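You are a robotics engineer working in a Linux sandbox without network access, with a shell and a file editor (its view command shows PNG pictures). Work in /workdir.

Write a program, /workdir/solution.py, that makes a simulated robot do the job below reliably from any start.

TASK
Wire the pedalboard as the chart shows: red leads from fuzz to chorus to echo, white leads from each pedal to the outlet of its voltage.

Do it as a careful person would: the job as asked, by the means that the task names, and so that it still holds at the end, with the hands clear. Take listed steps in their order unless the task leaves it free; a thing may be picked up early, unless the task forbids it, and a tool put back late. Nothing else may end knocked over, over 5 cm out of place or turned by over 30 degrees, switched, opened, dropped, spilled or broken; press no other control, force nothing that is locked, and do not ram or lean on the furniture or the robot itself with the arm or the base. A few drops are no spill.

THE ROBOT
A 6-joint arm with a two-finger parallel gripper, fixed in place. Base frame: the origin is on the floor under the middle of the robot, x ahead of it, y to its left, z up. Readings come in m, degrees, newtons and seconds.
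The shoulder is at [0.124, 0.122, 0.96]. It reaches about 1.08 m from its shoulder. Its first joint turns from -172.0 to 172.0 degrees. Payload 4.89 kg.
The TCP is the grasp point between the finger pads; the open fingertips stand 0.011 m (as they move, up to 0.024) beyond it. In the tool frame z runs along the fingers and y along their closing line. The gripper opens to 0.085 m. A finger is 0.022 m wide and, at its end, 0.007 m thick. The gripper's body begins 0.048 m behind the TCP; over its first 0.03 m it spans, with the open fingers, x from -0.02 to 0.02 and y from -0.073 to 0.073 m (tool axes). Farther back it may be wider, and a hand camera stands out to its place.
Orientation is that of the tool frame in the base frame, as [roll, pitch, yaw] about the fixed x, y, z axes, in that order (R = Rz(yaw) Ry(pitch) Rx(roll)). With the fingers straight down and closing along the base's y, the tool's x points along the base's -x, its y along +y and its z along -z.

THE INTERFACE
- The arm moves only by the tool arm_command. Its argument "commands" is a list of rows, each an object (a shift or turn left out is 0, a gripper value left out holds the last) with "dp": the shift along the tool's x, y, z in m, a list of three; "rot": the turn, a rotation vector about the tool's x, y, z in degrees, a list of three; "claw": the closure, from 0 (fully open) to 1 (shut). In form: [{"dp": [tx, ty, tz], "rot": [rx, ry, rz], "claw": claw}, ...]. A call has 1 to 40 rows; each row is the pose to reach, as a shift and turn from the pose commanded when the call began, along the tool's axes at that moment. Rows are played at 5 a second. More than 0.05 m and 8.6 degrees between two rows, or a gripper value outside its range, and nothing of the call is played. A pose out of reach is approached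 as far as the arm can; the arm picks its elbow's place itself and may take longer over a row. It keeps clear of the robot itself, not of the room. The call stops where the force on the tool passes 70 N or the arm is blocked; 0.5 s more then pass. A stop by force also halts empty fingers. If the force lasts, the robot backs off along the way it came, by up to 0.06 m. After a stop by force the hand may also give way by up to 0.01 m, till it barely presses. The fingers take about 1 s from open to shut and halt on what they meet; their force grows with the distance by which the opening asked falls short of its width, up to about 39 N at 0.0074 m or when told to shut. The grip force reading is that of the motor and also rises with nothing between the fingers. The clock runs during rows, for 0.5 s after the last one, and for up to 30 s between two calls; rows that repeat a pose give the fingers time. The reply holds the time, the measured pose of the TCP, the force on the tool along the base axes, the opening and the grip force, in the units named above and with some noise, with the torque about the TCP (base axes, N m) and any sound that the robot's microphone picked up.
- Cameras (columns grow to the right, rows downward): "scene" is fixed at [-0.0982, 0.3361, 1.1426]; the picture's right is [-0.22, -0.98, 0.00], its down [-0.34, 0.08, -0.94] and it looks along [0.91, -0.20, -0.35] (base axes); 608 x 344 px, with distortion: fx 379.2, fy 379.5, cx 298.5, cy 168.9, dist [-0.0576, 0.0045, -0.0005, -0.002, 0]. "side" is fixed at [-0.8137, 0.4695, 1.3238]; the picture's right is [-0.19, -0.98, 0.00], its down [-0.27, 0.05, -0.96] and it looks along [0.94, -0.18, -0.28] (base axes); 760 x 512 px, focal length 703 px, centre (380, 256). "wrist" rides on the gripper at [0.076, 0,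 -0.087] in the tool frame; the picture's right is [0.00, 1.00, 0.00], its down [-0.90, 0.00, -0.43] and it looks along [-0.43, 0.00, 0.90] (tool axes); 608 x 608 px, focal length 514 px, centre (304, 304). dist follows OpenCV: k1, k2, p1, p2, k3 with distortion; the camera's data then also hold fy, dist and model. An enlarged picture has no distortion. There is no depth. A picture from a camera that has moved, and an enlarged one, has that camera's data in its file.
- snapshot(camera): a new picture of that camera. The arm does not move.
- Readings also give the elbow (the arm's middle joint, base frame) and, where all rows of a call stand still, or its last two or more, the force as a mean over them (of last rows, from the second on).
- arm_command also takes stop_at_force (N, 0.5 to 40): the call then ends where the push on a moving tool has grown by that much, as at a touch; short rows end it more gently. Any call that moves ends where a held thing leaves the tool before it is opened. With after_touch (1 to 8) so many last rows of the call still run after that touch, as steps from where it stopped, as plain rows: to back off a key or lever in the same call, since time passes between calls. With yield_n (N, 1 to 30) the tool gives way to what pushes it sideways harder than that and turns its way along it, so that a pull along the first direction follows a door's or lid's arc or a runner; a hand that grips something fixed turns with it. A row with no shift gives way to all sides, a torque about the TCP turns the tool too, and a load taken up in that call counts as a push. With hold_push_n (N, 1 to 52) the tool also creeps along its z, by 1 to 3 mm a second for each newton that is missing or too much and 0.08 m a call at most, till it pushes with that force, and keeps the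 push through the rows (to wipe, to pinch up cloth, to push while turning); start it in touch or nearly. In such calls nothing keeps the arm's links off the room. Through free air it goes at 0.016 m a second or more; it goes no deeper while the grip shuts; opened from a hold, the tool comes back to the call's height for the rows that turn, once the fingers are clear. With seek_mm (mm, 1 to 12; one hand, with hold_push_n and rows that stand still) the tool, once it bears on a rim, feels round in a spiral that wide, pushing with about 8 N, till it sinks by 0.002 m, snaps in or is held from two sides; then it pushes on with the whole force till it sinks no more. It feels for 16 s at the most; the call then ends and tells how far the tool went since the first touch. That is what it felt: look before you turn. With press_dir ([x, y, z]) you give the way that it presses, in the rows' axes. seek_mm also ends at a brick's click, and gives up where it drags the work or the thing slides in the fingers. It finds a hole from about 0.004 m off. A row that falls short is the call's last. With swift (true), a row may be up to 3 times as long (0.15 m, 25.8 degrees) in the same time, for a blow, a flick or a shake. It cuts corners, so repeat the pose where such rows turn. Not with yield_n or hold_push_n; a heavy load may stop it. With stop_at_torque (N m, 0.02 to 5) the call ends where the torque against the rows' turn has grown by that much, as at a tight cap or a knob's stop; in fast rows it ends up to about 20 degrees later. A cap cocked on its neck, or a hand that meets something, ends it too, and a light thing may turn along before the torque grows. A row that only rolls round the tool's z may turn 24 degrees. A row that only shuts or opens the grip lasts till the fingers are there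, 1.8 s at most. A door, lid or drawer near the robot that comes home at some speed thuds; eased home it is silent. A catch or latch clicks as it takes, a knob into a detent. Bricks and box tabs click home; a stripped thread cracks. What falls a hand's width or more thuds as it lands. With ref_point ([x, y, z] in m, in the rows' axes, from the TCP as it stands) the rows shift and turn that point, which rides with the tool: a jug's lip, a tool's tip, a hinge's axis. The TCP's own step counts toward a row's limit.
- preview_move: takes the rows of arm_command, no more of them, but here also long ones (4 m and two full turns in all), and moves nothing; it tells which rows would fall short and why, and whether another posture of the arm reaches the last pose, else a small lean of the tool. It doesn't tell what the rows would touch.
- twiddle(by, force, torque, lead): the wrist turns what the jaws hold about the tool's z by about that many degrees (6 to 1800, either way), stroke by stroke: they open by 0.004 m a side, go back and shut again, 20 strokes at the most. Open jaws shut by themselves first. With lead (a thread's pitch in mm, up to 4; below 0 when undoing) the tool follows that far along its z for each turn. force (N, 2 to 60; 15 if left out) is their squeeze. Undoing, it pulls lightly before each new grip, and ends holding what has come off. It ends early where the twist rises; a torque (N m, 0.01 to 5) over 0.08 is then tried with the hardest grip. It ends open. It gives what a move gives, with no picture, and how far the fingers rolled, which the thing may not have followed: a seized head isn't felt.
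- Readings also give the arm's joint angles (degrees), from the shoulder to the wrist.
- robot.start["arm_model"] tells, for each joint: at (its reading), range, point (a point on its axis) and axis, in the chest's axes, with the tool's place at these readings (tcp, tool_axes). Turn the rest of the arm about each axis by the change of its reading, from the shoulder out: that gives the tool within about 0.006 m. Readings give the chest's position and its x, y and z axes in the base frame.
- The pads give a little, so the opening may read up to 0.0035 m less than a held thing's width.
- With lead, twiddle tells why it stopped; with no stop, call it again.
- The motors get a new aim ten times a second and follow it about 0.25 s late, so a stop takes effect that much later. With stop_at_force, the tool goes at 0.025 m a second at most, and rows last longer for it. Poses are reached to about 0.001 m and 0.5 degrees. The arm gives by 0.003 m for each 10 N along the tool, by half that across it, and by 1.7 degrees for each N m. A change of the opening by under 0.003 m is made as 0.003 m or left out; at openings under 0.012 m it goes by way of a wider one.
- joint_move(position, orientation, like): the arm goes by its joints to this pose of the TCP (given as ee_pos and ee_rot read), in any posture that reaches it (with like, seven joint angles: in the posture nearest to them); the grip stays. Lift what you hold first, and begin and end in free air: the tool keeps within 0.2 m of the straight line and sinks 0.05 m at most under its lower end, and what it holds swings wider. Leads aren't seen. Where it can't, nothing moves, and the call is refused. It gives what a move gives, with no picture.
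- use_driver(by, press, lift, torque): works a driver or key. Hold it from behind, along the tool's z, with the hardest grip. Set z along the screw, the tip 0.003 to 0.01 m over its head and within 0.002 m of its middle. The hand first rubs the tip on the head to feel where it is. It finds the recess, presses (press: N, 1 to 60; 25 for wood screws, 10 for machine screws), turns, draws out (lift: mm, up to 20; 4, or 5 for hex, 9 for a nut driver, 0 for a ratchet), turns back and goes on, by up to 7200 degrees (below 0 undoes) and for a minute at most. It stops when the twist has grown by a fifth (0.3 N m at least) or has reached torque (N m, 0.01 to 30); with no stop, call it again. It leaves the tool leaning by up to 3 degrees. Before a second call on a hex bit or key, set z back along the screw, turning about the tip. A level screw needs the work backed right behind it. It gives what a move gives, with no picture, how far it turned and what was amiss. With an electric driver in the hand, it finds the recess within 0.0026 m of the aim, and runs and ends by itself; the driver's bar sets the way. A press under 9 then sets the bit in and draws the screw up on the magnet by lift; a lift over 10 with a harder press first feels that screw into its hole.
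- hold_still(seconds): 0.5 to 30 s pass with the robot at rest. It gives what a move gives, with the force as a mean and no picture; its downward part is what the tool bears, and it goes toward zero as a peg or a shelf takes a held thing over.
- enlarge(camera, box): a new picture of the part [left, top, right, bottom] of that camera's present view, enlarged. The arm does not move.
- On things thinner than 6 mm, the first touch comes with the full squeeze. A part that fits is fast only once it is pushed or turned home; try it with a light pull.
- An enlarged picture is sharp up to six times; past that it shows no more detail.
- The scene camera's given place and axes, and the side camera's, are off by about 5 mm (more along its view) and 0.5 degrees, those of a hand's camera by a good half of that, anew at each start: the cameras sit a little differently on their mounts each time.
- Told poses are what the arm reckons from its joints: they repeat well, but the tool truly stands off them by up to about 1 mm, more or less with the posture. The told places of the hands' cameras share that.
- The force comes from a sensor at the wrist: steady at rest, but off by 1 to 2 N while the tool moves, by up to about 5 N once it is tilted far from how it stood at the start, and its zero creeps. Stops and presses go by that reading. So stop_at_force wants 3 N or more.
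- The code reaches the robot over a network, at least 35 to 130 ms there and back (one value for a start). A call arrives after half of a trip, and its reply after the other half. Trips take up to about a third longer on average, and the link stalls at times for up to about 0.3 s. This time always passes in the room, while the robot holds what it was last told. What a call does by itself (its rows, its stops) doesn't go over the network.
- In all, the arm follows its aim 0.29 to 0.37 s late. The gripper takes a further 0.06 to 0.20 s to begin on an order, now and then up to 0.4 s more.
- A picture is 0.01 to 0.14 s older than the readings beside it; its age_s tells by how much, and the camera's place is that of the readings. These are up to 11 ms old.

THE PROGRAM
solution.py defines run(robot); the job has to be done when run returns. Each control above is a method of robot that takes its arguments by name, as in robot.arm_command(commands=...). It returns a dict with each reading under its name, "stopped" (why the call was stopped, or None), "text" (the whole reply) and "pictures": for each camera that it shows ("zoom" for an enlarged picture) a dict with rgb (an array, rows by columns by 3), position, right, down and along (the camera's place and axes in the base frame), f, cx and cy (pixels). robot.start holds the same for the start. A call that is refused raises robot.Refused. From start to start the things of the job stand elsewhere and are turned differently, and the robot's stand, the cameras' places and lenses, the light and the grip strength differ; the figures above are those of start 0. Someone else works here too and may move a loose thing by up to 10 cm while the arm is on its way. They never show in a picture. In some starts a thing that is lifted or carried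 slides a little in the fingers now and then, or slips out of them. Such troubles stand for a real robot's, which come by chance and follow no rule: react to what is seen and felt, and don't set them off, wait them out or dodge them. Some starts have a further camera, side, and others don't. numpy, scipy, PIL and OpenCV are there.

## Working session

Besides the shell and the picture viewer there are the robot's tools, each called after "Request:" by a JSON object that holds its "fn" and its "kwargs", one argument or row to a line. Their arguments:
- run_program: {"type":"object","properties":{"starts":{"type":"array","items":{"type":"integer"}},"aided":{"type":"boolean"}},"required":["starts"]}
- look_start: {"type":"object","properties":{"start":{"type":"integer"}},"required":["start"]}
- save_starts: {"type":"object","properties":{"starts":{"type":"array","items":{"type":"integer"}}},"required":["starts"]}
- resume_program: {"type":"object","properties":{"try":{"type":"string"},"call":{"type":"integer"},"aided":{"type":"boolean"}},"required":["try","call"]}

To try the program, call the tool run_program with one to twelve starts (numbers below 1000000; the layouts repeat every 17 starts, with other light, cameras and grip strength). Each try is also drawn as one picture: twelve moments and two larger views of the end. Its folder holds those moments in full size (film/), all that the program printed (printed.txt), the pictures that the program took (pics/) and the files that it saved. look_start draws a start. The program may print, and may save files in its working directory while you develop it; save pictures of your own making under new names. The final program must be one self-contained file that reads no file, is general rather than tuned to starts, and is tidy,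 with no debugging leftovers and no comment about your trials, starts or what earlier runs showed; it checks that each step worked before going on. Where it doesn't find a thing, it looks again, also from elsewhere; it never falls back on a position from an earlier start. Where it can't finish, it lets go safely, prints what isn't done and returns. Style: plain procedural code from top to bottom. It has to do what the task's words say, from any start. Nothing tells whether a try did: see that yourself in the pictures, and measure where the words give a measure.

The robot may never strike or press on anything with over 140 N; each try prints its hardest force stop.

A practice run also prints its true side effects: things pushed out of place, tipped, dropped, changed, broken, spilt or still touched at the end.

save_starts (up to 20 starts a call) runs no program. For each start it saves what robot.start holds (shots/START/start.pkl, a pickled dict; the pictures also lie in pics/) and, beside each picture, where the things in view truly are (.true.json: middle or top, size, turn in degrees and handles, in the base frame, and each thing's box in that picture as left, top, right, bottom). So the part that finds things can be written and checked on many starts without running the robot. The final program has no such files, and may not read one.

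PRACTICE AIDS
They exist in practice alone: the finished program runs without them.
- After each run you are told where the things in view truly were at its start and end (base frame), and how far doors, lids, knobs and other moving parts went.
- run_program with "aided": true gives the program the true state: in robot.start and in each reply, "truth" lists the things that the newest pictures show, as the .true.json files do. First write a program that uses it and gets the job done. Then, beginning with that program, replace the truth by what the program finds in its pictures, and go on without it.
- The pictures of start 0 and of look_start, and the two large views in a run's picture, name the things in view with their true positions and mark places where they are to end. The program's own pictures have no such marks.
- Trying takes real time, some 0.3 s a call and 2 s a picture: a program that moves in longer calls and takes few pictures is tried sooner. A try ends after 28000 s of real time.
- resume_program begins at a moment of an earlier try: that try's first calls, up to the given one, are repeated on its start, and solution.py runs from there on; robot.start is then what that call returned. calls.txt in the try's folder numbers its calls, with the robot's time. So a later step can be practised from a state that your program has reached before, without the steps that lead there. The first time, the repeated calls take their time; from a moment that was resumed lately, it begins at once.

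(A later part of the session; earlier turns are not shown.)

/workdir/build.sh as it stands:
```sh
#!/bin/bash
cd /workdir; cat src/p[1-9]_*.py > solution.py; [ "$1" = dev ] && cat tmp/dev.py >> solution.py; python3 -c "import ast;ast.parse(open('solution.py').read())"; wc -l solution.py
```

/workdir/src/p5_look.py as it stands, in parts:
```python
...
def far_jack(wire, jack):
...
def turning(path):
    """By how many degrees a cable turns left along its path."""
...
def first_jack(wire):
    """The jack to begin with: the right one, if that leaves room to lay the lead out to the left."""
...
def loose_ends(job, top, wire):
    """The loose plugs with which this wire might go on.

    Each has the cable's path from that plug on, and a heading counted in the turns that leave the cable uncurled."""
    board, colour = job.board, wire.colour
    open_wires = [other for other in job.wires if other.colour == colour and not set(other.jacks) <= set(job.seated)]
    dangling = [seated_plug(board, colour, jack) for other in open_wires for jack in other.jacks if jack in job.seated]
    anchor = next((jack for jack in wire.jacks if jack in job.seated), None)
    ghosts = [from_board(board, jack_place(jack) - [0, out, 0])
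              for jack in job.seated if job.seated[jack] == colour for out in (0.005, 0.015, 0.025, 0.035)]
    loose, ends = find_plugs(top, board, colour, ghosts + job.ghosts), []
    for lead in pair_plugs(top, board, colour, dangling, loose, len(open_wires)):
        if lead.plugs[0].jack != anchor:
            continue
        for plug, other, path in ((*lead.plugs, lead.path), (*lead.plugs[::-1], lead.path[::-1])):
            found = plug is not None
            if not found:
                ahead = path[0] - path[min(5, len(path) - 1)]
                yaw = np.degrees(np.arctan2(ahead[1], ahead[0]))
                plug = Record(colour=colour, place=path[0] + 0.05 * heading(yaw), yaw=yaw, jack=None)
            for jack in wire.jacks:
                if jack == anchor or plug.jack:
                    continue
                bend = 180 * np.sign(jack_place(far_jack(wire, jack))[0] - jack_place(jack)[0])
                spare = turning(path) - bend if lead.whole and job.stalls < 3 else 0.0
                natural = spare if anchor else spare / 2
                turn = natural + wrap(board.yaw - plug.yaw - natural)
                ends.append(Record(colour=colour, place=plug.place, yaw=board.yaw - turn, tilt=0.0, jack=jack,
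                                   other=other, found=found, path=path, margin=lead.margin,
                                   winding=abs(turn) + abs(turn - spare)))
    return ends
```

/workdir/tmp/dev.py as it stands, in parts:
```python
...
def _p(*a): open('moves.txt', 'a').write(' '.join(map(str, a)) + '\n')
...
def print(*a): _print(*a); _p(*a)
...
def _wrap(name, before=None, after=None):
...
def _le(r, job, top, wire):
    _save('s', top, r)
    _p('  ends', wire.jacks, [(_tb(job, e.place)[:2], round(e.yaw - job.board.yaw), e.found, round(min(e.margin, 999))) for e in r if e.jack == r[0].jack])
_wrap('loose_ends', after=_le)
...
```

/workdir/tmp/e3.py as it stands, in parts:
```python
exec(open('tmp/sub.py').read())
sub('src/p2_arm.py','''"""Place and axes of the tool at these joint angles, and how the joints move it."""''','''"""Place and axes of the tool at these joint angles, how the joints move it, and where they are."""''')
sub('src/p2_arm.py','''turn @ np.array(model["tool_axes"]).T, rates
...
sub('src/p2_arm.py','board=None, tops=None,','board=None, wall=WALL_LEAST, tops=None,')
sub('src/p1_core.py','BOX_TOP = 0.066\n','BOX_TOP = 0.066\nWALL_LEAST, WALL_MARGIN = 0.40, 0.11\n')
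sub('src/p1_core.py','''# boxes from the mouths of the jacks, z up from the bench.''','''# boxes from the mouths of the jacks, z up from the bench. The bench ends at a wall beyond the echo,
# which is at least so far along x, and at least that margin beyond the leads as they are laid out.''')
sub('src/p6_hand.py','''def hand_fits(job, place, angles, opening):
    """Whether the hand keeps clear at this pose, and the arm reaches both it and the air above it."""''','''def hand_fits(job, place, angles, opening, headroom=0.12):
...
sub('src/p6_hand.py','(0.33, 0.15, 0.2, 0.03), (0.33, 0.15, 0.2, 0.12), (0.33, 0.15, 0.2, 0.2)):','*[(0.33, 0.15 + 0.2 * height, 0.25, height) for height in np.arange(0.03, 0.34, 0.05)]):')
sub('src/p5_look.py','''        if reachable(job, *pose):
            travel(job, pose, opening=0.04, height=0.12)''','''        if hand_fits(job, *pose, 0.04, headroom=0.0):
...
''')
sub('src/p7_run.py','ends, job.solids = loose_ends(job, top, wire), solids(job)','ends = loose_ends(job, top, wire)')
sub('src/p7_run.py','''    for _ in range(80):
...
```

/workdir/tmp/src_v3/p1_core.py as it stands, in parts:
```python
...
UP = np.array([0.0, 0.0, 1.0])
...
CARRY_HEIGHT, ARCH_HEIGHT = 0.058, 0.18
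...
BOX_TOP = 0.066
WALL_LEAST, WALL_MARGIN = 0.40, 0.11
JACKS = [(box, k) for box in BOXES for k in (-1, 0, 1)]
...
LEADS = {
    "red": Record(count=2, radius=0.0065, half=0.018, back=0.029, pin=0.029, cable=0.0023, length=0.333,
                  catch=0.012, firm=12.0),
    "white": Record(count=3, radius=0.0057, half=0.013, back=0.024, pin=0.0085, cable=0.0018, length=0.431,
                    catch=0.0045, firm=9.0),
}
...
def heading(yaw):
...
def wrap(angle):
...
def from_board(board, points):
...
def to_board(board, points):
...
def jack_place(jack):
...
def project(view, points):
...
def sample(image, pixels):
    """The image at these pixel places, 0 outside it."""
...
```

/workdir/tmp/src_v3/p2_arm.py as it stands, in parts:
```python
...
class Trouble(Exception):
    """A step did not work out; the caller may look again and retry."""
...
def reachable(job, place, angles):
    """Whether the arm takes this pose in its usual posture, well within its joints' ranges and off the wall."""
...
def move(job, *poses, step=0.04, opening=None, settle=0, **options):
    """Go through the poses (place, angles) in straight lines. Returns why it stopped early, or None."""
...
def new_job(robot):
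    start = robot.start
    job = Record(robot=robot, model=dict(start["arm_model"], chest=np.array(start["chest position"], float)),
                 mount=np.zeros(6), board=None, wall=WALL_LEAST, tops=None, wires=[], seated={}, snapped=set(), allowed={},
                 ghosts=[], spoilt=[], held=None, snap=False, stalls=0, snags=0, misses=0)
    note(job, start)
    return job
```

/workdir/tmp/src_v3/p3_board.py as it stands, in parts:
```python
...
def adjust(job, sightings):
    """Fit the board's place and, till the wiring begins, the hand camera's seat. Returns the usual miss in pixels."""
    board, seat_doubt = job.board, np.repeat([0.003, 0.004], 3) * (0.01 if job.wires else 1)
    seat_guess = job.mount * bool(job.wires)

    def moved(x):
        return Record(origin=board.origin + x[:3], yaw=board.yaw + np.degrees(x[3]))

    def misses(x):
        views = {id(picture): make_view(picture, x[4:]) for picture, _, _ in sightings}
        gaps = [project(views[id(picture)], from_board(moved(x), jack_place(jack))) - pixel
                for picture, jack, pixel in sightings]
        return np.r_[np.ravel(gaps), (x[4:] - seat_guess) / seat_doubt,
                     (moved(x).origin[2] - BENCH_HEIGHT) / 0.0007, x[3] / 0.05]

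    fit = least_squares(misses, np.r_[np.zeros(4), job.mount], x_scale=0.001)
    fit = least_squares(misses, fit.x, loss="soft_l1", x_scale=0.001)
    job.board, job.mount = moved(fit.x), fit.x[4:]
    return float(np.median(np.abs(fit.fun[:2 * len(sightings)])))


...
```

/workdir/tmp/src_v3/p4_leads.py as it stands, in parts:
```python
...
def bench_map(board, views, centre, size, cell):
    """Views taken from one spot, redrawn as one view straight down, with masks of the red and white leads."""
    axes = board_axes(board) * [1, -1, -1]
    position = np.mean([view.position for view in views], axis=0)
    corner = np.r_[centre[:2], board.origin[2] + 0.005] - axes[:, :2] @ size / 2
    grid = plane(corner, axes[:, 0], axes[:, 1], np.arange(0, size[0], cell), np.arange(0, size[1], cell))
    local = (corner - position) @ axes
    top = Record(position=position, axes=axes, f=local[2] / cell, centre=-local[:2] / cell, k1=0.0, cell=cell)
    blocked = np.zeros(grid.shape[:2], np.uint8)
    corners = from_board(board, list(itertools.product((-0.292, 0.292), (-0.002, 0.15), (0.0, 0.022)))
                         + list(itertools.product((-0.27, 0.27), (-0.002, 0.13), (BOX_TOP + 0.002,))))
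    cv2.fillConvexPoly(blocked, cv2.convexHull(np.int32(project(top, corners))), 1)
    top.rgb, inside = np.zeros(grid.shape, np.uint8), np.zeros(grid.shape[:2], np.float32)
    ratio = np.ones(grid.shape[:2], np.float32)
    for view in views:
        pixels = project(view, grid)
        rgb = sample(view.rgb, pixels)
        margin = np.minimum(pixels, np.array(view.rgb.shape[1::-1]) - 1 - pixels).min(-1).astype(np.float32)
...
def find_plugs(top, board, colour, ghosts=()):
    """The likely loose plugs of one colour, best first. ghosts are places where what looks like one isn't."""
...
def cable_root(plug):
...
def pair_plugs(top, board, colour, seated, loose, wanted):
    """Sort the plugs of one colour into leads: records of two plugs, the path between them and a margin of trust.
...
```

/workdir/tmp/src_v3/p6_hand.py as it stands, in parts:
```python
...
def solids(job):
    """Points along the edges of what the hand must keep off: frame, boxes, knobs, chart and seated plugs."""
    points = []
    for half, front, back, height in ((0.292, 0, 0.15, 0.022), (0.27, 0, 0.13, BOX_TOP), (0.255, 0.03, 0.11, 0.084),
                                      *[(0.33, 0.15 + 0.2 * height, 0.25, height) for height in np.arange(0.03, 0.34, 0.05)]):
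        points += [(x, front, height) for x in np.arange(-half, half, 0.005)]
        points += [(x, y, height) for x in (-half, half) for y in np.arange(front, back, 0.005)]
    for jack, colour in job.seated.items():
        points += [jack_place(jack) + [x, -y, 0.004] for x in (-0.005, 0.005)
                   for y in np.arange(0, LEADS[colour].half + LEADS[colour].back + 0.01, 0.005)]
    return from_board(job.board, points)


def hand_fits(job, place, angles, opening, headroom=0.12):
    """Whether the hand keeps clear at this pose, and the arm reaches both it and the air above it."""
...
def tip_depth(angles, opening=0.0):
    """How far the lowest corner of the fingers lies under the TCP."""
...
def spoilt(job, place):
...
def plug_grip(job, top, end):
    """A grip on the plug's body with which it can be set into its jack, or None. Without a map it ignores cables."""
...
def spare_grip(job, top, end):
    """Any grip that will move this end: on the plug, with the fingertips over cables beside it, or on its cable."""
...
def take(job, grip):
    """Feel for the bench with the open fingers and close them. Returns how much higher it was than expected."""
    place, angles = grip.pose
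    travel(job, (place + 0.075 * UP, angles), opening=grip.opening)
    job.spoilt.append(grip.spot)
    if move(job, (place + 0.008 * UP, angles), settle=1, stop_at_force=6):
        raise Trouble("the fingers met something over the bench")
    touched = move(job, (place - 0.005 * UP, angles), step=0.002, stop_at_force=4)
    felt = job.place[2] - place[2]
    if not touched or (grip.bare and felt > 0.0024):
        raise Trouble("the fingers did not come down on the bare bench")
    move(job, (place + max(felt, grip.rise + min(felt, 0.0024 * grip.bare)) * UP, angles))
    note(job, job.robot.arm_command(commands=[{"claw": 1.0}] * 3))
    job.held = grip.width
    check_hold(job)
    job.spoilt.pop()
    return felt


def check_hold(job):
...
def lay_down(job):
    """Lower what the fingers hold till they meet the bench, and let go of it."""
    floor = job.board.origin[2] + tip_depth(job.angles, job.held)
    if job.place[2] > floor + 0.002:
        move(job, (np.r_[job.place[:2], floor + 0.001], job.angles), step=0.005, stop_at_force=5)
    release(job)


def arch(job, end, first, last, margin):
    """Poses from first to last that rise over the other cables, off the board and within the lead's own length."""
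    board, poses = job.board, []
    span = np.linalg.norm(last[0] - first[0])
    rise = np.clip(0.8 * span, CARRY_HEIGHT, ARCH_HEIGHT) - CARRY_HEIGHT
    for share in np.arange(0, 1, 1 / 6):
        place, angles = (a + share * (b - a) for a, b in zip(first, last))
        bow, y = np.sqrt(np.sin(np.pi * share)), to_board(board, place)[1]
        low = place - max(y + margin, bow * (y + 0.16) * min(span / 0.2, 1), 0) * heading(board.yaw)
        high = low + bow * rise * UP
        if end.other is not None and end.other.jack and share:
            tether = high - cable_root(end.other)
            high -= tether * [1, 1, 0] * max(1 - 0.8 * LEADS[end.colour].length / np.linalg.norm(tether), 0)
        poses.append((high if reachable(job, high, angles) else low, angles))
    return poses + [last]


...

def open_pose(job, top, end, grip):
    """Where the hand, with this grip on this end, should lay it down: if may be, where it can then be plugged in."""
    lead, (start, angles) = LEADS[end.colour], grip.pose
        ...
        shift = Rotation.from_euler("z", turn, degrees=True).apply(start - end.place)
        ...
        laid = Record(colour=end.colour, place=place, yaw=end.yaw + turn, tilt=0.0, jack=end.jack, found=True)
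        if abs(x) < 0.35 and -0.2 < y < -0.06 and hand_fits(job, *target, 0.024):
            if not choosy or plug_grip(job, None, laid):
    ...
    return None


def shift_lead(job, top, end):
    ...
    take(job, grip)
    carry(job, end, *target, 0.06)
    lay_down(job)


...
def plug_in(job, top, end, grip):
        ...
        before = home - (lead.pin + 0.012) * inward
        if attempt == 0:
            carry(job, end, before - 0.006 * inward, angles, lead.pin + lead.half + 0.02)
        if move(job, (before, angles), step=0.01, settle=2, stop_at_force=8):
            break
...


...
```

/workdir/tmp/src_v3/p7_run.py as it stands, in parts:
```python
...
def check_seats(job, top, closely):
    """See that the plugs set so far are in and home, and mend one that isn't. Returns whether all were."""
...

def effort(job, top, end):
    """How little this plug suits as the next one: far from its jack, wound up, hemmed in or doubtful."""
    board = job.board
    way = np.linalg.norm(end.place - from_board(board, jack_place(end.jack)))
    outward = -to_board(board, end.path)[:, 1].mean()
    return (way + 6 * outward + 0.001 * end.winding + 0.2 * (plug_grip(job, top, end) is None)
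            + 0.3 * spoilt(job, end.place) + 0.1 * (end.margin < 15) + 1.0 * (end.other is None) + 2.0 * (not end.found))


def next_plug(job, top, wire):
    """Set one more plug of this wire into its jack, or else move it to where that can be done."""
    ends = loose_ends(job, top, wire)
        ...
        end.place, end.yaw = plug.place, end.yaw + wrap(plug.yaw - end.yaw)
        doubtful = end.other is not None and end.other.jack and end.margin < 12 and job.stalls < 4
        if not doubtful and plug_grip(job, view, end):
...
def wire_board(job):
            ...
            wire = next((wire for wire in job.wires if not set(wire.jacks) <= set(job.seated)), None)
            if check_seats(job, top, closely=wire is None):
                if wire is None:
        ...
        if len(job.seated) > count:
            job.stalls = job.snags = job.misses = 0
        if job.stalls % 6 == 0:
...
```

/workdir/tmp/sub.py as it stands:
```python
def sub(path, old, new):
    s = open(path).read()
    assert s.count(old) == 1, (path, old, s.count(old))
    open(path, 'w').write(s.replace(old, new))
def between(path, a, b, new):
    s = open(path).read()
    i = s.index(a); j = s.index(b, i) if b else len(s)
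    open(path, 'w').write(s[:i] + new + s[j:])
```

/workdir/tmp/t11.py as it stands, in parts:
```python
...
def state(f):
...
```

```bash
cd /workdir && python3 - <<'E'
exec(open('tmp/sub.py').read())
between('src/p5_look.py','    anchor = next((jack for jack in wire.jacks if jack in job.seated), None)',None,'''    anchor = next((jack for jack in wire.jacks if jack in job.seated), None)
    jack = far_jack(wire, anchor) if anchor else first_jack(wire)
    side = np.sign(jack_place(far_jack(wire, jack))[0] - jack_place(jack)[0])
    ghosts = [from_board(board, jack_place(taken) - [0, out, 0])
              for taken in job.seated if job.seated[taken] == colour for out in (0.005, 0.015, 0.025, 0.035)]
    loose, ends = find_plugs(top, board, colour, ghosts + job.ghosts), []
    for lead in pair_plugs(top, board, colour, dangling, loose, len(open_wires)):
        if lead.plugs[0].jack != anchor:
            continue
        for plug, other, path in ((*lead.plugs, lead.path), (*lead.plugs[::-1], lead.path[::-1])):
            found = plug is not None
            if not found:
                ahead = path[0] - path[min(5, len(path) - 1)]
                yaw = np.degrees(np.arctan2(ahead[1], ahead[0]))
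                plug = Record(colour=colour, place=path[0] + 0.05 * heading(yaw), yaw=yaw, jack=None)
            if not plug.jack:
                natural = turning(path) - 180 * side if anchor and lead.whole and job.stalls < 3 else 0.0
                turn = natural + wrap(board.yaw - plug.yaw - natural)
                ends.append(Record(colour=colour, place=plug.place, yaw=board.yaw - turn, tilt=0.0, jack=jack, side=side,
                                   anchor=other if anchor else None, found=found, path=path, whole=lead.whole,
                                   margin=lead.margin))
    return ends


def room_round(top, end, points):
    """How far these points are from anything on the bench but this end of a lead and its cable."""
    lead, others = LEADS[end.colour], np.uint8(top.clutter)
    outline = np.vstack([end.place + (lead.half + lead.pin) * heading(end.yaw), cable_root(end)])
    for line, width in ((outline, 2 * lead.radius), (end.path, 2 * lead.cable)):
        cv2.polylines(others, [np.int32(project(top, line))], False, 0, int((width + 0.004) / top.cell))
    return sample(cv2.distanceTransform(1 - others, cv2.DIST_L2, 3) * top.cell, project(top, points))
''')
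sub('src/p1_core.py','WALL_LEAST, WALL_MARGIN = 0.40, 0.11','FRAME_HALF, STRIP_HALF = 0.292, 0.35\nWALL_LEAST, WALL_MARGIN = 0.40, 0.11')
sub('src/p2_arm.py','ghosts=[], spoilt=[], held=None, snap=False, stalls=0, snags=0, misses=0)','ghosts=[], spoilt=[], held=None, rest=None, snap=False, stalls=0, misses=0)')
sub('src/p3_board.py','''    board, seat_doubt = job.board, np.repeat([0.003, 0.004], 3) * (0.01 if job.wires else 1)
    seat_guess = job.mount * bool(job.wires)''','''    board, seat_doubt = job.board, np.repeat([0.003, 0.004], 3) * (0.01 if job.seated else 1)
    seat_guess = job.mount * bool(job.seated)''')
h='src/p6_hand.py'
sub(h,'''    job.spoilt.append(grip.spot)
    if move(job, (place + 0.008''','''    job.rest = np.array(job.reply["force"])
    job.spoilt.append(grip.spot)
    if move(job, (place + 0.008''')
sub(h,'''    if job.place[2] > floor + 0.002:
        move''','''    if job.place[2] > floor + 0.002 and job.reply["grip_width"] > 0.001:
        move''')
between(h,'def arch(job','def open_pose(','''# ---------------------------------------------------------------- moving a lead

def draw(job, ways, force=6):
    """Take what is held through the poses. Where the lead holds back, go back the same way."""
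    for passed, way in enumerate(ways):
        if move(job, way, step=0.02, stop_at_force=force) or np.linalg.norm(job.reply["force"] - job.rest) > force:
            check_hold(job)
            if passed:
                move(job, *ways[passed - 1::-1], step=0.02, stop_at_force=force)
            raise Trouble("the lead is held back")
    check_hold(job)


def lift_off(job, top, end, level):
    """The first pose of a move: up, and along the plug away from a cable that may lie over its pin or its tail."""
    lead, ahead, start = LEADS[end.colour], heading(end.yaw), job.place
    pin, tail = room_round(top, end, end.place + np.array([np.linspace(0, lead.half + lead.pin, 9),
                                                           np.linspace(0, -lead.back - 0.03, 9)])[..., None] * ahead)
    way = -0.04 if pin.min() < min(tail.min(), 0.008) else 0.03 * (end.anchor is None)
    for share in (1, 0.5, 0):
        lifted = np.r_[(start + share * way * ahead)[:2], level]
        if all(hand_fits(job, start + part * (lifted - start), job.angles, job.held + 0.008) for part in (0.3, 0.6, 1)):
            break
    return lifted, job.angles


def arch(job, end, first, last, margin):
    """Poses from first to last that rise over the other cables, off the board and within the lead's own length."""
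    board, poses = job.board, []
    span = np.linalg.norm(last[0] - first[0])
    rise = np.clip(0.8 * span, CARRY_HEIGHT, ARCH_HEIGHT) - CARRY_HEIGHT
    for share in np.arange(0, 1, 1 / 6):
        place, angles = (a + share * (b - a) for a, b in zip(first, last))
        bow, y = np.sqrt(np.sin(np.pi * share)), to_board(board, place)[1]
        low = place - max(y + margin, bow * (y + 0.16) * min(span / 0.2, 1), 0) * heading(board.yaw)
        high = low + bow * rise * UP
        if end.anchor and share:
            tether = high - cable_root(end.anchor)
            high -= tether * [1, 1, 0] * max(1 - 0.8 * LEADS[end.colour].length / np.linalg.norm(tether), 0)
        poses.append((high if reachable(job, high, angles) else low, angles))
    return poses + [last]


def carry(job, top, end, place, angles, margin):
    """Bring what was just gripped over place."""
    level = job.board.origin[2] + CARRY_HEIGHT + tip_depth(angles)
    first = lift_off(job, top, end, level)
    draw(job, [first] + arch(job, end, first, (np.r_[place[:2], level], angles), margin))


def within_reach(job, place, angles):
    """The pose, slid along the board toward the robot as far as the arm needs."""
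    toward = -np.sign(job.place @ heading(job.board.yaw - 90)) * heading(job.board.yaw - 90)
    ways = [place + way * toward for way in np.arange(0, 0.4, 0.02)]
    return next((way for way in ways if reachable(job, way, angles)), place), angles


def landing(job, top, end):
    """A free spot, in the board's frame, for the other plug of a lead that goes into its first jack."""
    lead = LEADS[end.colour]
    shares, ys = np.mgrid[0.6:0.91:0.025, -0.15:-0.069:0.01].reshape(2, -1)
    spots = np.c_[jack_place(end.jack)[0] + end.side * shares * lead.length, ys, np.zeros(len(ys))]
    axis = spots[:, None] + np.array([[x, 0, lead.radius] for x in (-0.03, -0.015, 0, 0.015, 0.03)])
    room = np.minimum(room_round(top, end, from_board(job.board, axis)), 0.04).mean(1)
    costs = 0.04 * np.abs(shares - 0.8) + 0.1 * np.abs(ys + 0.11) - room + np.maximum(np.abs(spots[:, 0]) - STRIP_HALF, 0)
    return spots[costs.argmin()]


def hoist(job, top, end, place, angles):
    """Lift the whole lead by the plug just gripped, so that it comes out from under all others, and lay it out
    on top of them while bringing that plug over place."""
    lead, board = LEADS[end.colour], job.board
    level = CARRY_HEIGHT + tip_depth(angles)
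    height = lead.length + 2 * lead.back + lead.half + lead.pin
    ways = [lift_off(job, top, end, board.origin[2] + level)]
    start, goal, upright = to_board(board, ways[0][0]), to_board(board, place), np.array([board.yaw, 25, 0])
    for share in np.arange(1, 7) / 6:
        way = [start[0], start[1] + share * (-0.07 - start[1]), level + share * (height - level)]
        turns = np.array([share ** 2, share, share]) * (upright - ways[0][1])
        ways.append(within_reach(job, from_board(board, way), ways[0][1] + turns))
    start = landing(job, top, end) + [0, 0.05, 0]
    for sine, cosine in [heading(90 - angle)[:2] for angle in range(0, 91, 15)]:
        way = start + sine * (goal - start) - [0, 0.08 * sine * cosine, 0]
        way[2] = level + cosine * (height - level)
        ways.append(within_reach(job, from_board(board, way), angles + cosine * (upright - angles)))
    draw(job, ways)


def open_spots(job, top, end, towed):
    """Places and turns for this plug on a free part of the bench, best first. A plug that is towed only goes back."""
    lead, board = LEADS[end.colour], job.board
    xs, ys, turns = np.mgrid[-0.3:0.31:0.015, -0.175:-0.07:0.0125, -75:76:15].reshape(3, -1)
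    places = from_board(board, np.c_[xs, ys, np.full(len(xs), lead.radius)])
    aheads = np.array([heading(end.yaw + turn) for turn in turns])
    axis = places[:, None] + np.linspace(-lead.back, lead.half + lead.pin, 7)[:, None] * aheads[:, None]
    clear = (room_round(top, end, axis) + [0.008, 0.004, 0, 0, 0, 0.004, 0.008]).min(1)
    costs = (np.linalg.norm(places - end.place, axis=1) + 0.0006 * np.abs(turns) - 10 * np.minimum(clear, 0.025)
             + 0.003 * np.maximum(np.abs(end.yaw + turns - board.yaw) - 100, 0)
             + 3 * np.maximum(np.hypot(places[:, 0], places[:, 1]) - 0.88, 0))
    forward = (places - end.place) @ heading(end.yaw)
    costs += (5 * np.maximum(forward + 0.04, 0) + 0.003 * np.abs(turns)) if towed else -0.5 * np.minimum(forward, 0)
    for place, reach in [(place, 0.03) for place in job.spoilt] + [(end.place, min(0.02 + 0.015 * job.stalls, 0.08))]:
        costs += 0.3 * (np.linalg.norm((places - place)[:, :2], axis=1) < reach)
    if end.anchor:
        costs += 10 * np.maximum(np.linalg.norm(axis[:, 0] - cable_root(end.anchor), axis=1) - 0.85 * lead.length, 0)
    return [(places[index], turns[index]) for index in np.argsort(costs)[:600]]


''')
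sub(h,'if abs(x) < 0.35 and','if abs(x) < STRIP_HALF and')
sub(h,'''    carry(job, end, *target, 0.06)
    lay_down(job)
''','''    carry(job, top, end, *target, 0.06)
    lay_down(job)


def free_pinned(job, top):
    """Pull out a lead that runs under a corner of the board, by its plug beside the board. Returns whether one did."""
    for end in loose_ends(job, top, job.wires[0]) + loose_ends(job, top, job.wires[-1]):
        x, y, _ = to_board(job.board, end.path).T
        if end.whole and y[0] > y[-1] and np.any((y > 0) & (np.abs(x) < FRAME_HALF)):
            grip = spare_grip(job, top, end)
            if grip:
                take(job, grip)
                start, angles, job.misses = job.place + 0.004 * UP, job.angles, 2
                draw(job, [(start - way * heading(job.board.yaw), angles) for way in np.linspace(0, y[0] + 0.08, 5)], 22)
                lay_down(job)
                return True
    return False
''')
sub(h,'''        if attempt == 0:
            carry(job, end, before - 0.006 * inward, angles, lead.pin + lead.half + 0.02)
''','''        if attempt == 0 and end.anchor:
            carry(job, top, end, before - 0.006 * inward, angles, lead.pin + lead.half + 0.02)
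        elif attempt == 0:
            hoist(job, top, end, before - 0.006 * inward, angles)
''')
sub(h,'((0.292, 0, 0.15, 0.022)','((FRAME_HALF, 0, 0.15, 0.022)')
sub('src/p4_leads.py','product((-0.292, 0.292)','product((-FRAME_HALF, FRAME_HALF)')
r='src/p7_run.py'
between(r,'def effort(','def next_plug','''def effort(job, top, end):
    """How little this plug suits as the next one: far out, turned away, hemmed in or doubtful."""
    board, lead = job.board, LEADS[end.colour]
    near = np.vstack([end.place + np.linspace(0, lead.half + lead.pin, 6)[:, None] * heading(end.yaw), end.path[:15]])
    crowding = 0.015 - min(room_round(top, end, near[None]).min(), 0.015)
    return (-3 * to_board(board, end.path)[:, 1].mean() + 2 * max(np.hypot(*end.place[:2]) - 0.85, 0) + 15 * crowding
            + 0.001 * abs(end.yaw - board.yaw) + 0.4 * (plug_grip(job, top, end) is None)
            + 0.5 * spoilt(job, end.place) + 0.5 * (not end.whole) + 2.0 * (not end.found))


''')
sub(r,'doubtful = end.other is not None and end.other.jack and end.margin','doubtful = end.anchor and end.margin')
sub(r,'''            if check_seats(job, top, closely=wire is None):''','''            if not job.seated and turn < 4 and free_pinned(job, top):
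                continue
            if check_seats(job, top, closely=wire is None):''')
sub(r,'job.stalls = job.snags = job.misses = 0','job.stalls = job.misses = 0')
d='tmp/dev.py'
sub(d,"for e in r if e.jack == r[0].jack])","for e in r])")
open(d,'a').write('''_wrap('hoist', after=_ca)
_wrap('landing', after=lambda r, *a: print('   land', (r[:2] * 1000).round()))
_wrap('lift_off', after=lambda r, job, top, end, level: _p('   lift', round(1000 * (r[0] - job.place) @ heading(end.yaw))))
_wrap('free_pinned', after=lambda r, *a: r and print('freed'))
''')
E
grep -n "other\b" src/p6_hand.py src/p7_run.py; ./build.sh dev; python3 -c "import ast;ast.parse(open('solution.py').read())"; python3 -m pyflakes solution.py 2>/dev/null | head
```

```text
src/p6_hand.py:49:    return any(np.linalg.norm((place - other)[:2]) < 0.012 for other in job.spoilt)
src/p6_hand.py:163:    """Poses from first to last that rise over the other cables, off the board and within the lead's own length."""
src/p6_hand.py:194:    """A free spot, in the board's frame, for the other plug of a lead that goes into its first jack."""
1367 solution.py
```

```bash
cd /workdir && python3 - <<'E'
exec(open('tmp/sub.py').read())
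sub('src/p6_hand.py','toward = -np.sign(job.place @ heading(job.board.yaw - 90)) * heading(job.board.yaw - 90)','toward = np.sign(place @ heading(job.board.yaw + 90)) * heading(job.board.yaw - 90)')
E
cat > tmp/t20.py <<'E'
exec(open('tmp/t11.py').read().split("if __name__")[0])
def draw(job,ways,force=6):
    for p,a in ways: print('      ',(to_board(job.board,p)*1000).round(),(a-[job.board.yaw,0,0]).round(),reachable(job,p,a))
for f in sys.argv[1:]:
    job,top=state(f'runs/{f}s.pkl')
    wire=next((w for w in job.wires if not set(w.jacks)<=set(job.seated)),None)
    ends=loose_ends(job,top,wire); print(f)
    for e in ends: print('   ',np.round(to_board(job.board,e.place)[:2]*1000),round(e.yaw-job.board.yaw),e.found,e.whole,e.jack,round(effort(job,top,e),2),plug_grip(job,top,e) is not None)
    e=min(ends,key=lambda e:effort(job,top,e)); g=plug_grip(job,top,e)
    if g and not e.anchor:
        job.place,job.angles=g.pose; job.held=g.width
        print('   landing',landing(job,top,e).round(3))
        hoist(job,top,e,from_board(job.board,jack_place(e.jack)-[0,0.065,0]),np.array([job.board.yaw,3,0]))
E
python3 tmp/t20.py 017_start28/04 017_start27/01; ./build.sh dev
```

```text
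017_start28/04
    [ 332. -126.] -93 True True ('echo', -1) 0.59 True
    [ -52. -107.] 85 True True ('echo', -1) 0.6 True
   landing [-0.106 -0.07   0.   ]
       [ 363. -127.   83.] [-93.   3.   0.] True
       [ 363. -118.  142.] [-90.   7.   0.] True
       [ 363. -108.  201.] [-82.  10.   0.] True
       [363. -99. 260.] [-70.  14.   0.] True
       [363. -89. 320.] [-52.  18.   0.] True
       [343. -80. 379.] [-28.  21.   0.] True
       [283. -70. 438.] [ 0. 25.  0.] True
       [-106.  -20.  438.] [ 0. 25.  0.] True
       [-33. -52. 426.] [ 0. 24.  0.] True
       [ 35. -77. 390.] [ 0. 22.  0.] True
       [ 94. -92. 334.] [ 0. 19.  0.] True
       [139. -94. 260.] [ 0. 14.  0.] True
       [167. -83. 175.] [0. 9. 0.] True
       [177. -65.  83.] [0. 3. 0.] True
017_start27/01
    [-343.   28.] 75 True True ('chorus', -1) 0.53 False
    [ 30. -64.] -104 True True ('chorus', -1) 0.18 True
    [262. -62.] -80 True True ('chorus', -1) 0.6 True
    [-120.  -94.] 87 True True ('chorus', -1) 0.86 False
   landing [-0.265 -0.09   0.   ]
       [ 60. -72.  83.] [-104.    3.    0.] True
       [ 60. -71. 142.] [-101.    7.    0.] True
       [ 60. -71. 201.] [-93.  10.   0.] True
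       [ 60. -71. 260.] [-78.  14.   0.] True
       [ 60. -71. 320.] [-58.  18.   0.] True
       [ 60. -70. 379.] [-32.  21.   0.] True
       [ 60. -70. 438.] [ 0. 25.  0.] True
       [-265.  -40.  438.] [ 0. 25.  0.] True
       [-187.  -66.  426.] [ 0. 24.  0.] True
       [-115.  -87.  390.] [ 0. 22.  0.] True
       [-53. -98. 334.] [ 0. 19.  0.] True
       [ -5. -96. 260.] [ 0. 14.  0.] True
       [ 25. -84. 175.] [0. 9. 0.] True
       [ 35. -65.  83.] [0. 3. 0.] True
1367 solution.py
```

Request:
{"fn": "run_program", "kwargs": {
  "starts": [28,26,27]
}}

```text
start 28: the program ran to its end; ended at 1045 s after 485 calls; force stops 0; side effects: none; picture: runs/018_start28/film.png
truly, at the start (base frame, m): patch lead middle [0.721, 0.227, 0.743]; patch plug middle [0.576, 0.367, 0.746], turned 48.0 degrees; patch plug middle [0.865, 0.087, 0.746], turned 48.0 degrees; patch lead middle [0.793, 0.099, 0.743]; patch plug middle [0.651, 0.241, 0.746], turned 47.0 degrees; patch plug middle [0.934, -0.043, 0.746], turned 47.0 degrees; power lead middle [0.6, 0.216, 0.743]; power plug middle [0.412, 0.355, 0.746], turned -134.0 degrees; power plug middle [0.788, 0.077, 0.746], turned -141.0 degrees; power lead middle [0.61, 0.16, 0.743]; power plug middle [0.493, 0.364, 0.746], turned -161.0 degrees; power plug middle [0.741, -0.035, 0.746], turned -140.0 degrees; power lead middle [0.643, 0.108, 0.743]; power plug middle [0.507, 0.295, 0.746], turned 118.0 degrees; power plug middle [0.788, -0.073, 0.746], turned -154.0 degrees
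truly, at the end (base frame, m): patch lead middle [0.637, 0.252, 0.763]; patch plug middle [0.785, 0.251, 0.781], turned -76.0 degrees; patch plug middle [0.627, 0.394, 0.781], turned -41.0 degrees; patch lead middle [0.784, 0.101, 0.763]; patch plug middle [0.838, 0.203, 0.781], turned 138.0 degrees; patch plug middle [0.89, 0.156, 0.781], turned 91.0 degrees; power lead middle [0.738, 0.151, 0.758]; power plug middle [0.913, 0.128, 0.781], turned 139.0 degrees; power plug middle [0.703, 0.319, 0.781], turned -22.0 degrees; power lead middle [0.686, 0.171, 0.759]; power plug middle [0.808, 0.223, 0.781], turned 140.0 degrees; power plug middle [0.729, 0.295, 0.781], turned -42.0 degrees; power lead middle [0.549, 0.296, 0.758]; power plug middle [0.597, 0.414, 0.781], turned -49.0 degrees; power plug middle [0.676, 0.343, 0.781], turned -51.0 degrees
1 PLUG -188 -62 88 > chorus -1 m 156
   land [-231.  -70.]
2 SHIFT red -95 -152 20
   w 13  -97 -146 [67.  0.  0.] > -122 -107 67
3 PLUG -125 -116 24 > fuzz 1 m 150 tilt 2.8 z 7
     218.9 -176 -33 58 w 0.0128 [] in row 16: the force on the tool changed b
4 PLUG 335 -125 -93 > echo -1 m 154
   land [-106.  -70.]
5 SHIFT red -15 -143 50
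   w 13  -10 -147 [97.  0.  0.] > -55 -91 97
6 PLUG -62 -88 49 > chorus 1 m 154 tilt 5.5 z 8
     442.2 108 -40 59 w 0.0128 [] in row 12: the force on the tool changed b
7 PLUG -312 -183 95 > echo 0 m 134
   land [-99. -80.]
8 SHIFT white -103 -150 79
   w 11  -103 -150 [-53.   0.   0.] > -90 -112 -53
9 PLUG -93 -112 64 > supply 0 m 138 tilt 6.8 z 7
10 PLUG -259 -121 74 > chorus 0 m 141
   land [-274. -110.]
11 PLUG -188 -116 73 > supply 1 m 20
12 PLUG -209 -150 81 > fuzz 0 m 142
   land [143. -90.]
13 PLUG -11 -92 -25 > supply -1 m 117 tilt 10.8 z 8
     998.2 -107 -24 59 w 0.0111 [] in row 10: the force on the tool changed b
     1005.9 -106 -18 60 w 0.0111 ['ch: [0.0028, 0.0028, 0.0006]'] in row 10: it sank and bears again, or is 
  gaps [-0.1, -2.7, 0.1, -0.1, -0.1, -3.1, -0.1, -0.9, -1.6, -0.5]
The pedalboard is wired.

start 26: the program ran to its end; ended at 1030 s after 475 calls; force stops 0; side effects: none; picture: runs/018_start26/film.png
truly, at the start (base frame, m): patch lead middle [0.736, 0.277, 0.744]; patch plug middle [0.589, 0.414, 0.746], turned -135.0 degrees; patch plug middle [0.883, 0.14, 0.746], turned 48.0 degrees; patch lead middle [0.82, 0.169, 0.744]; patch plug middle [0.665, 0.297, 0.746], turned -130.0 degrees; patch plug middle [0.97, 0.036, 0.746], turned 49.0 degrees; power lead middle [0.713, 0.211, 0.742]; power plug middle [0.544, 0.375, 0.746], turned -134.0 degrees; power plug middle [0.882, 0.047, 0.746], turned -134.0 degrees; power lead middle [0.835, 0.148, 0.742]; power plug middle [0.707, 0.346, 0.746], turned -145.0 degrees; power plug middle [0.959, -0.053, 0.746], turned -148.0 degrees; power lead middle [0.668, 0.142, 0.742]; power plug middle [0.492, 0.298, 0.746], turned -132.0 degrees; power plug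 middle [0.844, -0.015, 0.746], turned -132.0 degrees
truly, at the end (base frame, m): patch lead middle [0.675, 0.298, 0.764]; patch plug middle [0.821, 0.286, 0.781], turned -83.0 degrees; patch plug middle [0.676, 0.441, 0.781], turned -46.0 degrees; patch lead middle [0.806, 0.14, 0.761]; patch plug middle [0.919, 0.183, 0.781], turned 134.0 degrees; patch plug middle [0.871, 0.234, 0.781], turned 123.0 degrees; power lead middle [0.714, 0.216, 0.76]; power plug middle [0.842, 0.256, 0.781], turned -133.0 degrees; power plug middle [0.77, 0.334, 0.781], turned -46.0 degrees; power lead middle [0.774, 0.18, 0.763]; power plug middle [0.939, 0.153, 0.781], turned 154.0 degrees; power plug middle [0.745, 0.36, 0.781], turned -43.0 degrees; power lead middle [0.594, 0.346, 0.757]; power plug middle [0.72, 0.386, 0.781], turned -46.0 degrees; power plug middle [0.648, 0.463, 0.781], turned 132.0 degrees
1 PLUG -208 -89 94 > chorus -1 m 154
   land [-265. -110.]
     127.9 35 -24 59 w 0.0123 [] in row 12: the force on the tool changed b
    at -7.2 [ 0.5 -1.2] NO SNAP Fmax 5
2 PRESS ('chorus', -1) 0.009122123152926438
  gaps [10.0, 9.3, 9.1, 9.2]
3 PLUG -163 -162 48 > fuzz 1 m 154
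4 PLUG -71 -114 96 > echo -1 m 157
   land [ -89. -110.]
5 SHIFT red -28 -121 54
   w 13  -28 -121 [97.  0.  0.] > -45 -175 142
6 PLUG -49 -176 70 > chorus 1 m 158
7 PLUG -99 -87 87 > echo 0 m 152
   land [-99. -80.]
8 PLUG -30 -89 37 > supply 0 m 137 tilt 19.9 z 10
9 PLUG -221 -150 94 > chorus 0 m 139
   land [-274. -110.]
     691.6 71 -23 59 w 0.0111 [] in row 9: the force on the tool changed by
     699.1 72 -18 59 w 0.0111 ['h: [0.0025, 0.0021, -0.0003]'] in row 10: it sank and bears again, or is 
10 PLUG -187 -114 55 > supply 1 m 34
11 PLUG 271 -197 -82 > fuzz 0 m 144
   land [ 132. -110.]
12 SHIFT white 113 -164 -84
   w 11  119 -164 [-41.   0.   0.] > 126 -124 -41
13 PLUG 119 -128 -72 > supply -1 m 132 tilt 15.0 z 9
  gaps [-0.4, -1.3, -3.2, -0.2, -1.2, -3.4, -0.2, -1.4, -5.5, -0.5]
The pedalboard is wired.

start 27: the program ran to its end; ended at 1147 s after 536 calls; force stops 0; side effects: none; picture: runs/018_start27/film.png
truly, at the start (base frame, m): patch lead middle [0.704, 0.321, 0.743]; patch plug middle [0.595, 0.49, 0.748], turned -55.0 degrees; patch plug middle [0.812, 0.152, 0.746], turned 35.0 degrees; patch lead middle [0.819, 0.112, 0.744]; patch plug middle [0.672, 0.247, 0.746], turned 43.0 degrees; patch plug middle [0.984, -0.004, 0.746], turned -124.0 degrees; power lead middle [0.725, 0.198, 0.742]; power plug middle [0.596, 0.395, 0.746], turned -148.0 degrees; power plug middle [0.844, -0.004, 0.746], turned 30.0 degrees; power lead middle [0.745, 0.109, 0.742]; power plug middle [0.586, 0.283, 0.746], turned -137.0 degrees; power plug middle [0.904, -0.065, 0.746], turned -137.0 degrees; power lead middle [0.573, 0.153, 0.742]; power plug middle [0.416, 0.328, 0.746], turned -138.0 degrees; power plug middle [0.73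, -0.023, 0.746], turned -138.0 degrees
truly, at the end (base frame, m): patch lead middle [0.705, 0.195, 0.762]; patch plug middle [0.696, 0.341, 0.781], turned 143.0 degrees; patch plug middle [0.85, 0.195, 0.781], turned 105.0 degrees; patch lead middle [0.845, 0.046, 0.762]; patch plug middle [0.902, 0.146, 0.781], turned 171.0 degrees; patch plug middle [0.953, 0.097, 0.781], turned -33.0 degrees; power lead middle [0.8, 0.099, 0.757]; power plug middle [0.975, 0.069, 0.781], turned -60.0 degrees; power plug middle [0.769, 0.264, 0.781], turned -36.0 degrees; power lead middle [0.75, 0.117, 0.758]; power plug middle [0.872, 0.167, 0.781], turned 157.0 degrees; power plug middle [0.795, 0.24, 0.781], turned -27.0 degrees; power lead middle [0.615, 0.245, 0.758]; power plug middle [0.666, 0.362, 0.781], turned -116.0 degrees; power plug middle [0.743, 0.289, 0.781], turned -177.0 degrees
freed
2 PLUG 34 -63 -100 > chorus -1 m 155
   land [-265. -150.]
     211.7 36 -26 59 w 0.0122 [] in row 11: the force on the tool changed b
    at -9.2 [ 0.6 -0.7] NO SNAP Fmax 6
3 PRESS ('chorus', -1) 0.009121310823158018
  gaps [9.9, 9.4, 9.4, 9.1]
4 SHIFT red -151 -208 62
   w 13  -151 -208 [-72.   0.   0.] > -165 -175 -72
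5 PLUG -164 -173 61 > fuzz 1 m 155
6 PLUG 261 -64 -81 > echo -1 m 156
   land [ -89. -120.]
7 SHIFT red -29 -125 55
   w 13  -29 -125 [101.   0.   0.] > -45 -175 131
8 PLUG -48 -175 67 > chorus 1 m 156
     559.6 107 -30 59 w 0.0122 [] in row 16: the force on the tool changed b
9 PLUG -293 -83 96 > echo 0 m 140
   land [-78. -90.]
10 PLUG -43 -100 39 > supply 0 m 137 tilt 19.9 z 10
11 PLUG -218 -125 84 > chorus 0 m 121
   land [-274. -110.]
12 PLUG -186 -117 53 > supply 1 m 130
13 PLUG -370 -208 86 > fuzz 0 m 134
   land [143. -90.]
     999.8 -213 -25 60 w 0.0112 [] in row 9: the force on the tool changed by
     1007.7 -212 -19 60 w 0.0112 ['h: [0.0022, 0.0019, -0.0001]'] in row 10: it sank and bears again, or is 
14 SHIFT white -8 -100 -27
   w 11  -5 -95 [20.  0.  0.] > 48 -107 20
15 PLUG 45 -113 -26 > supply -1 m 138
  gaps [-0.8, -3.5, -1.3, -1.4, -1.5, -3.5, -1.4, -1.7, -1.9, -1.0]
The pedalboard is wired.
```

```bash
cd /workdir; python3 tmp/m2.py 018_start28/02s 018_start28/05s 018_start28/08s 018_start28/11s 018_start28/13s 018_start26/03s 018_start26/05s 018_start26/08s 018_start26/10s 018_start26/12s
```

```text
(no output)
```

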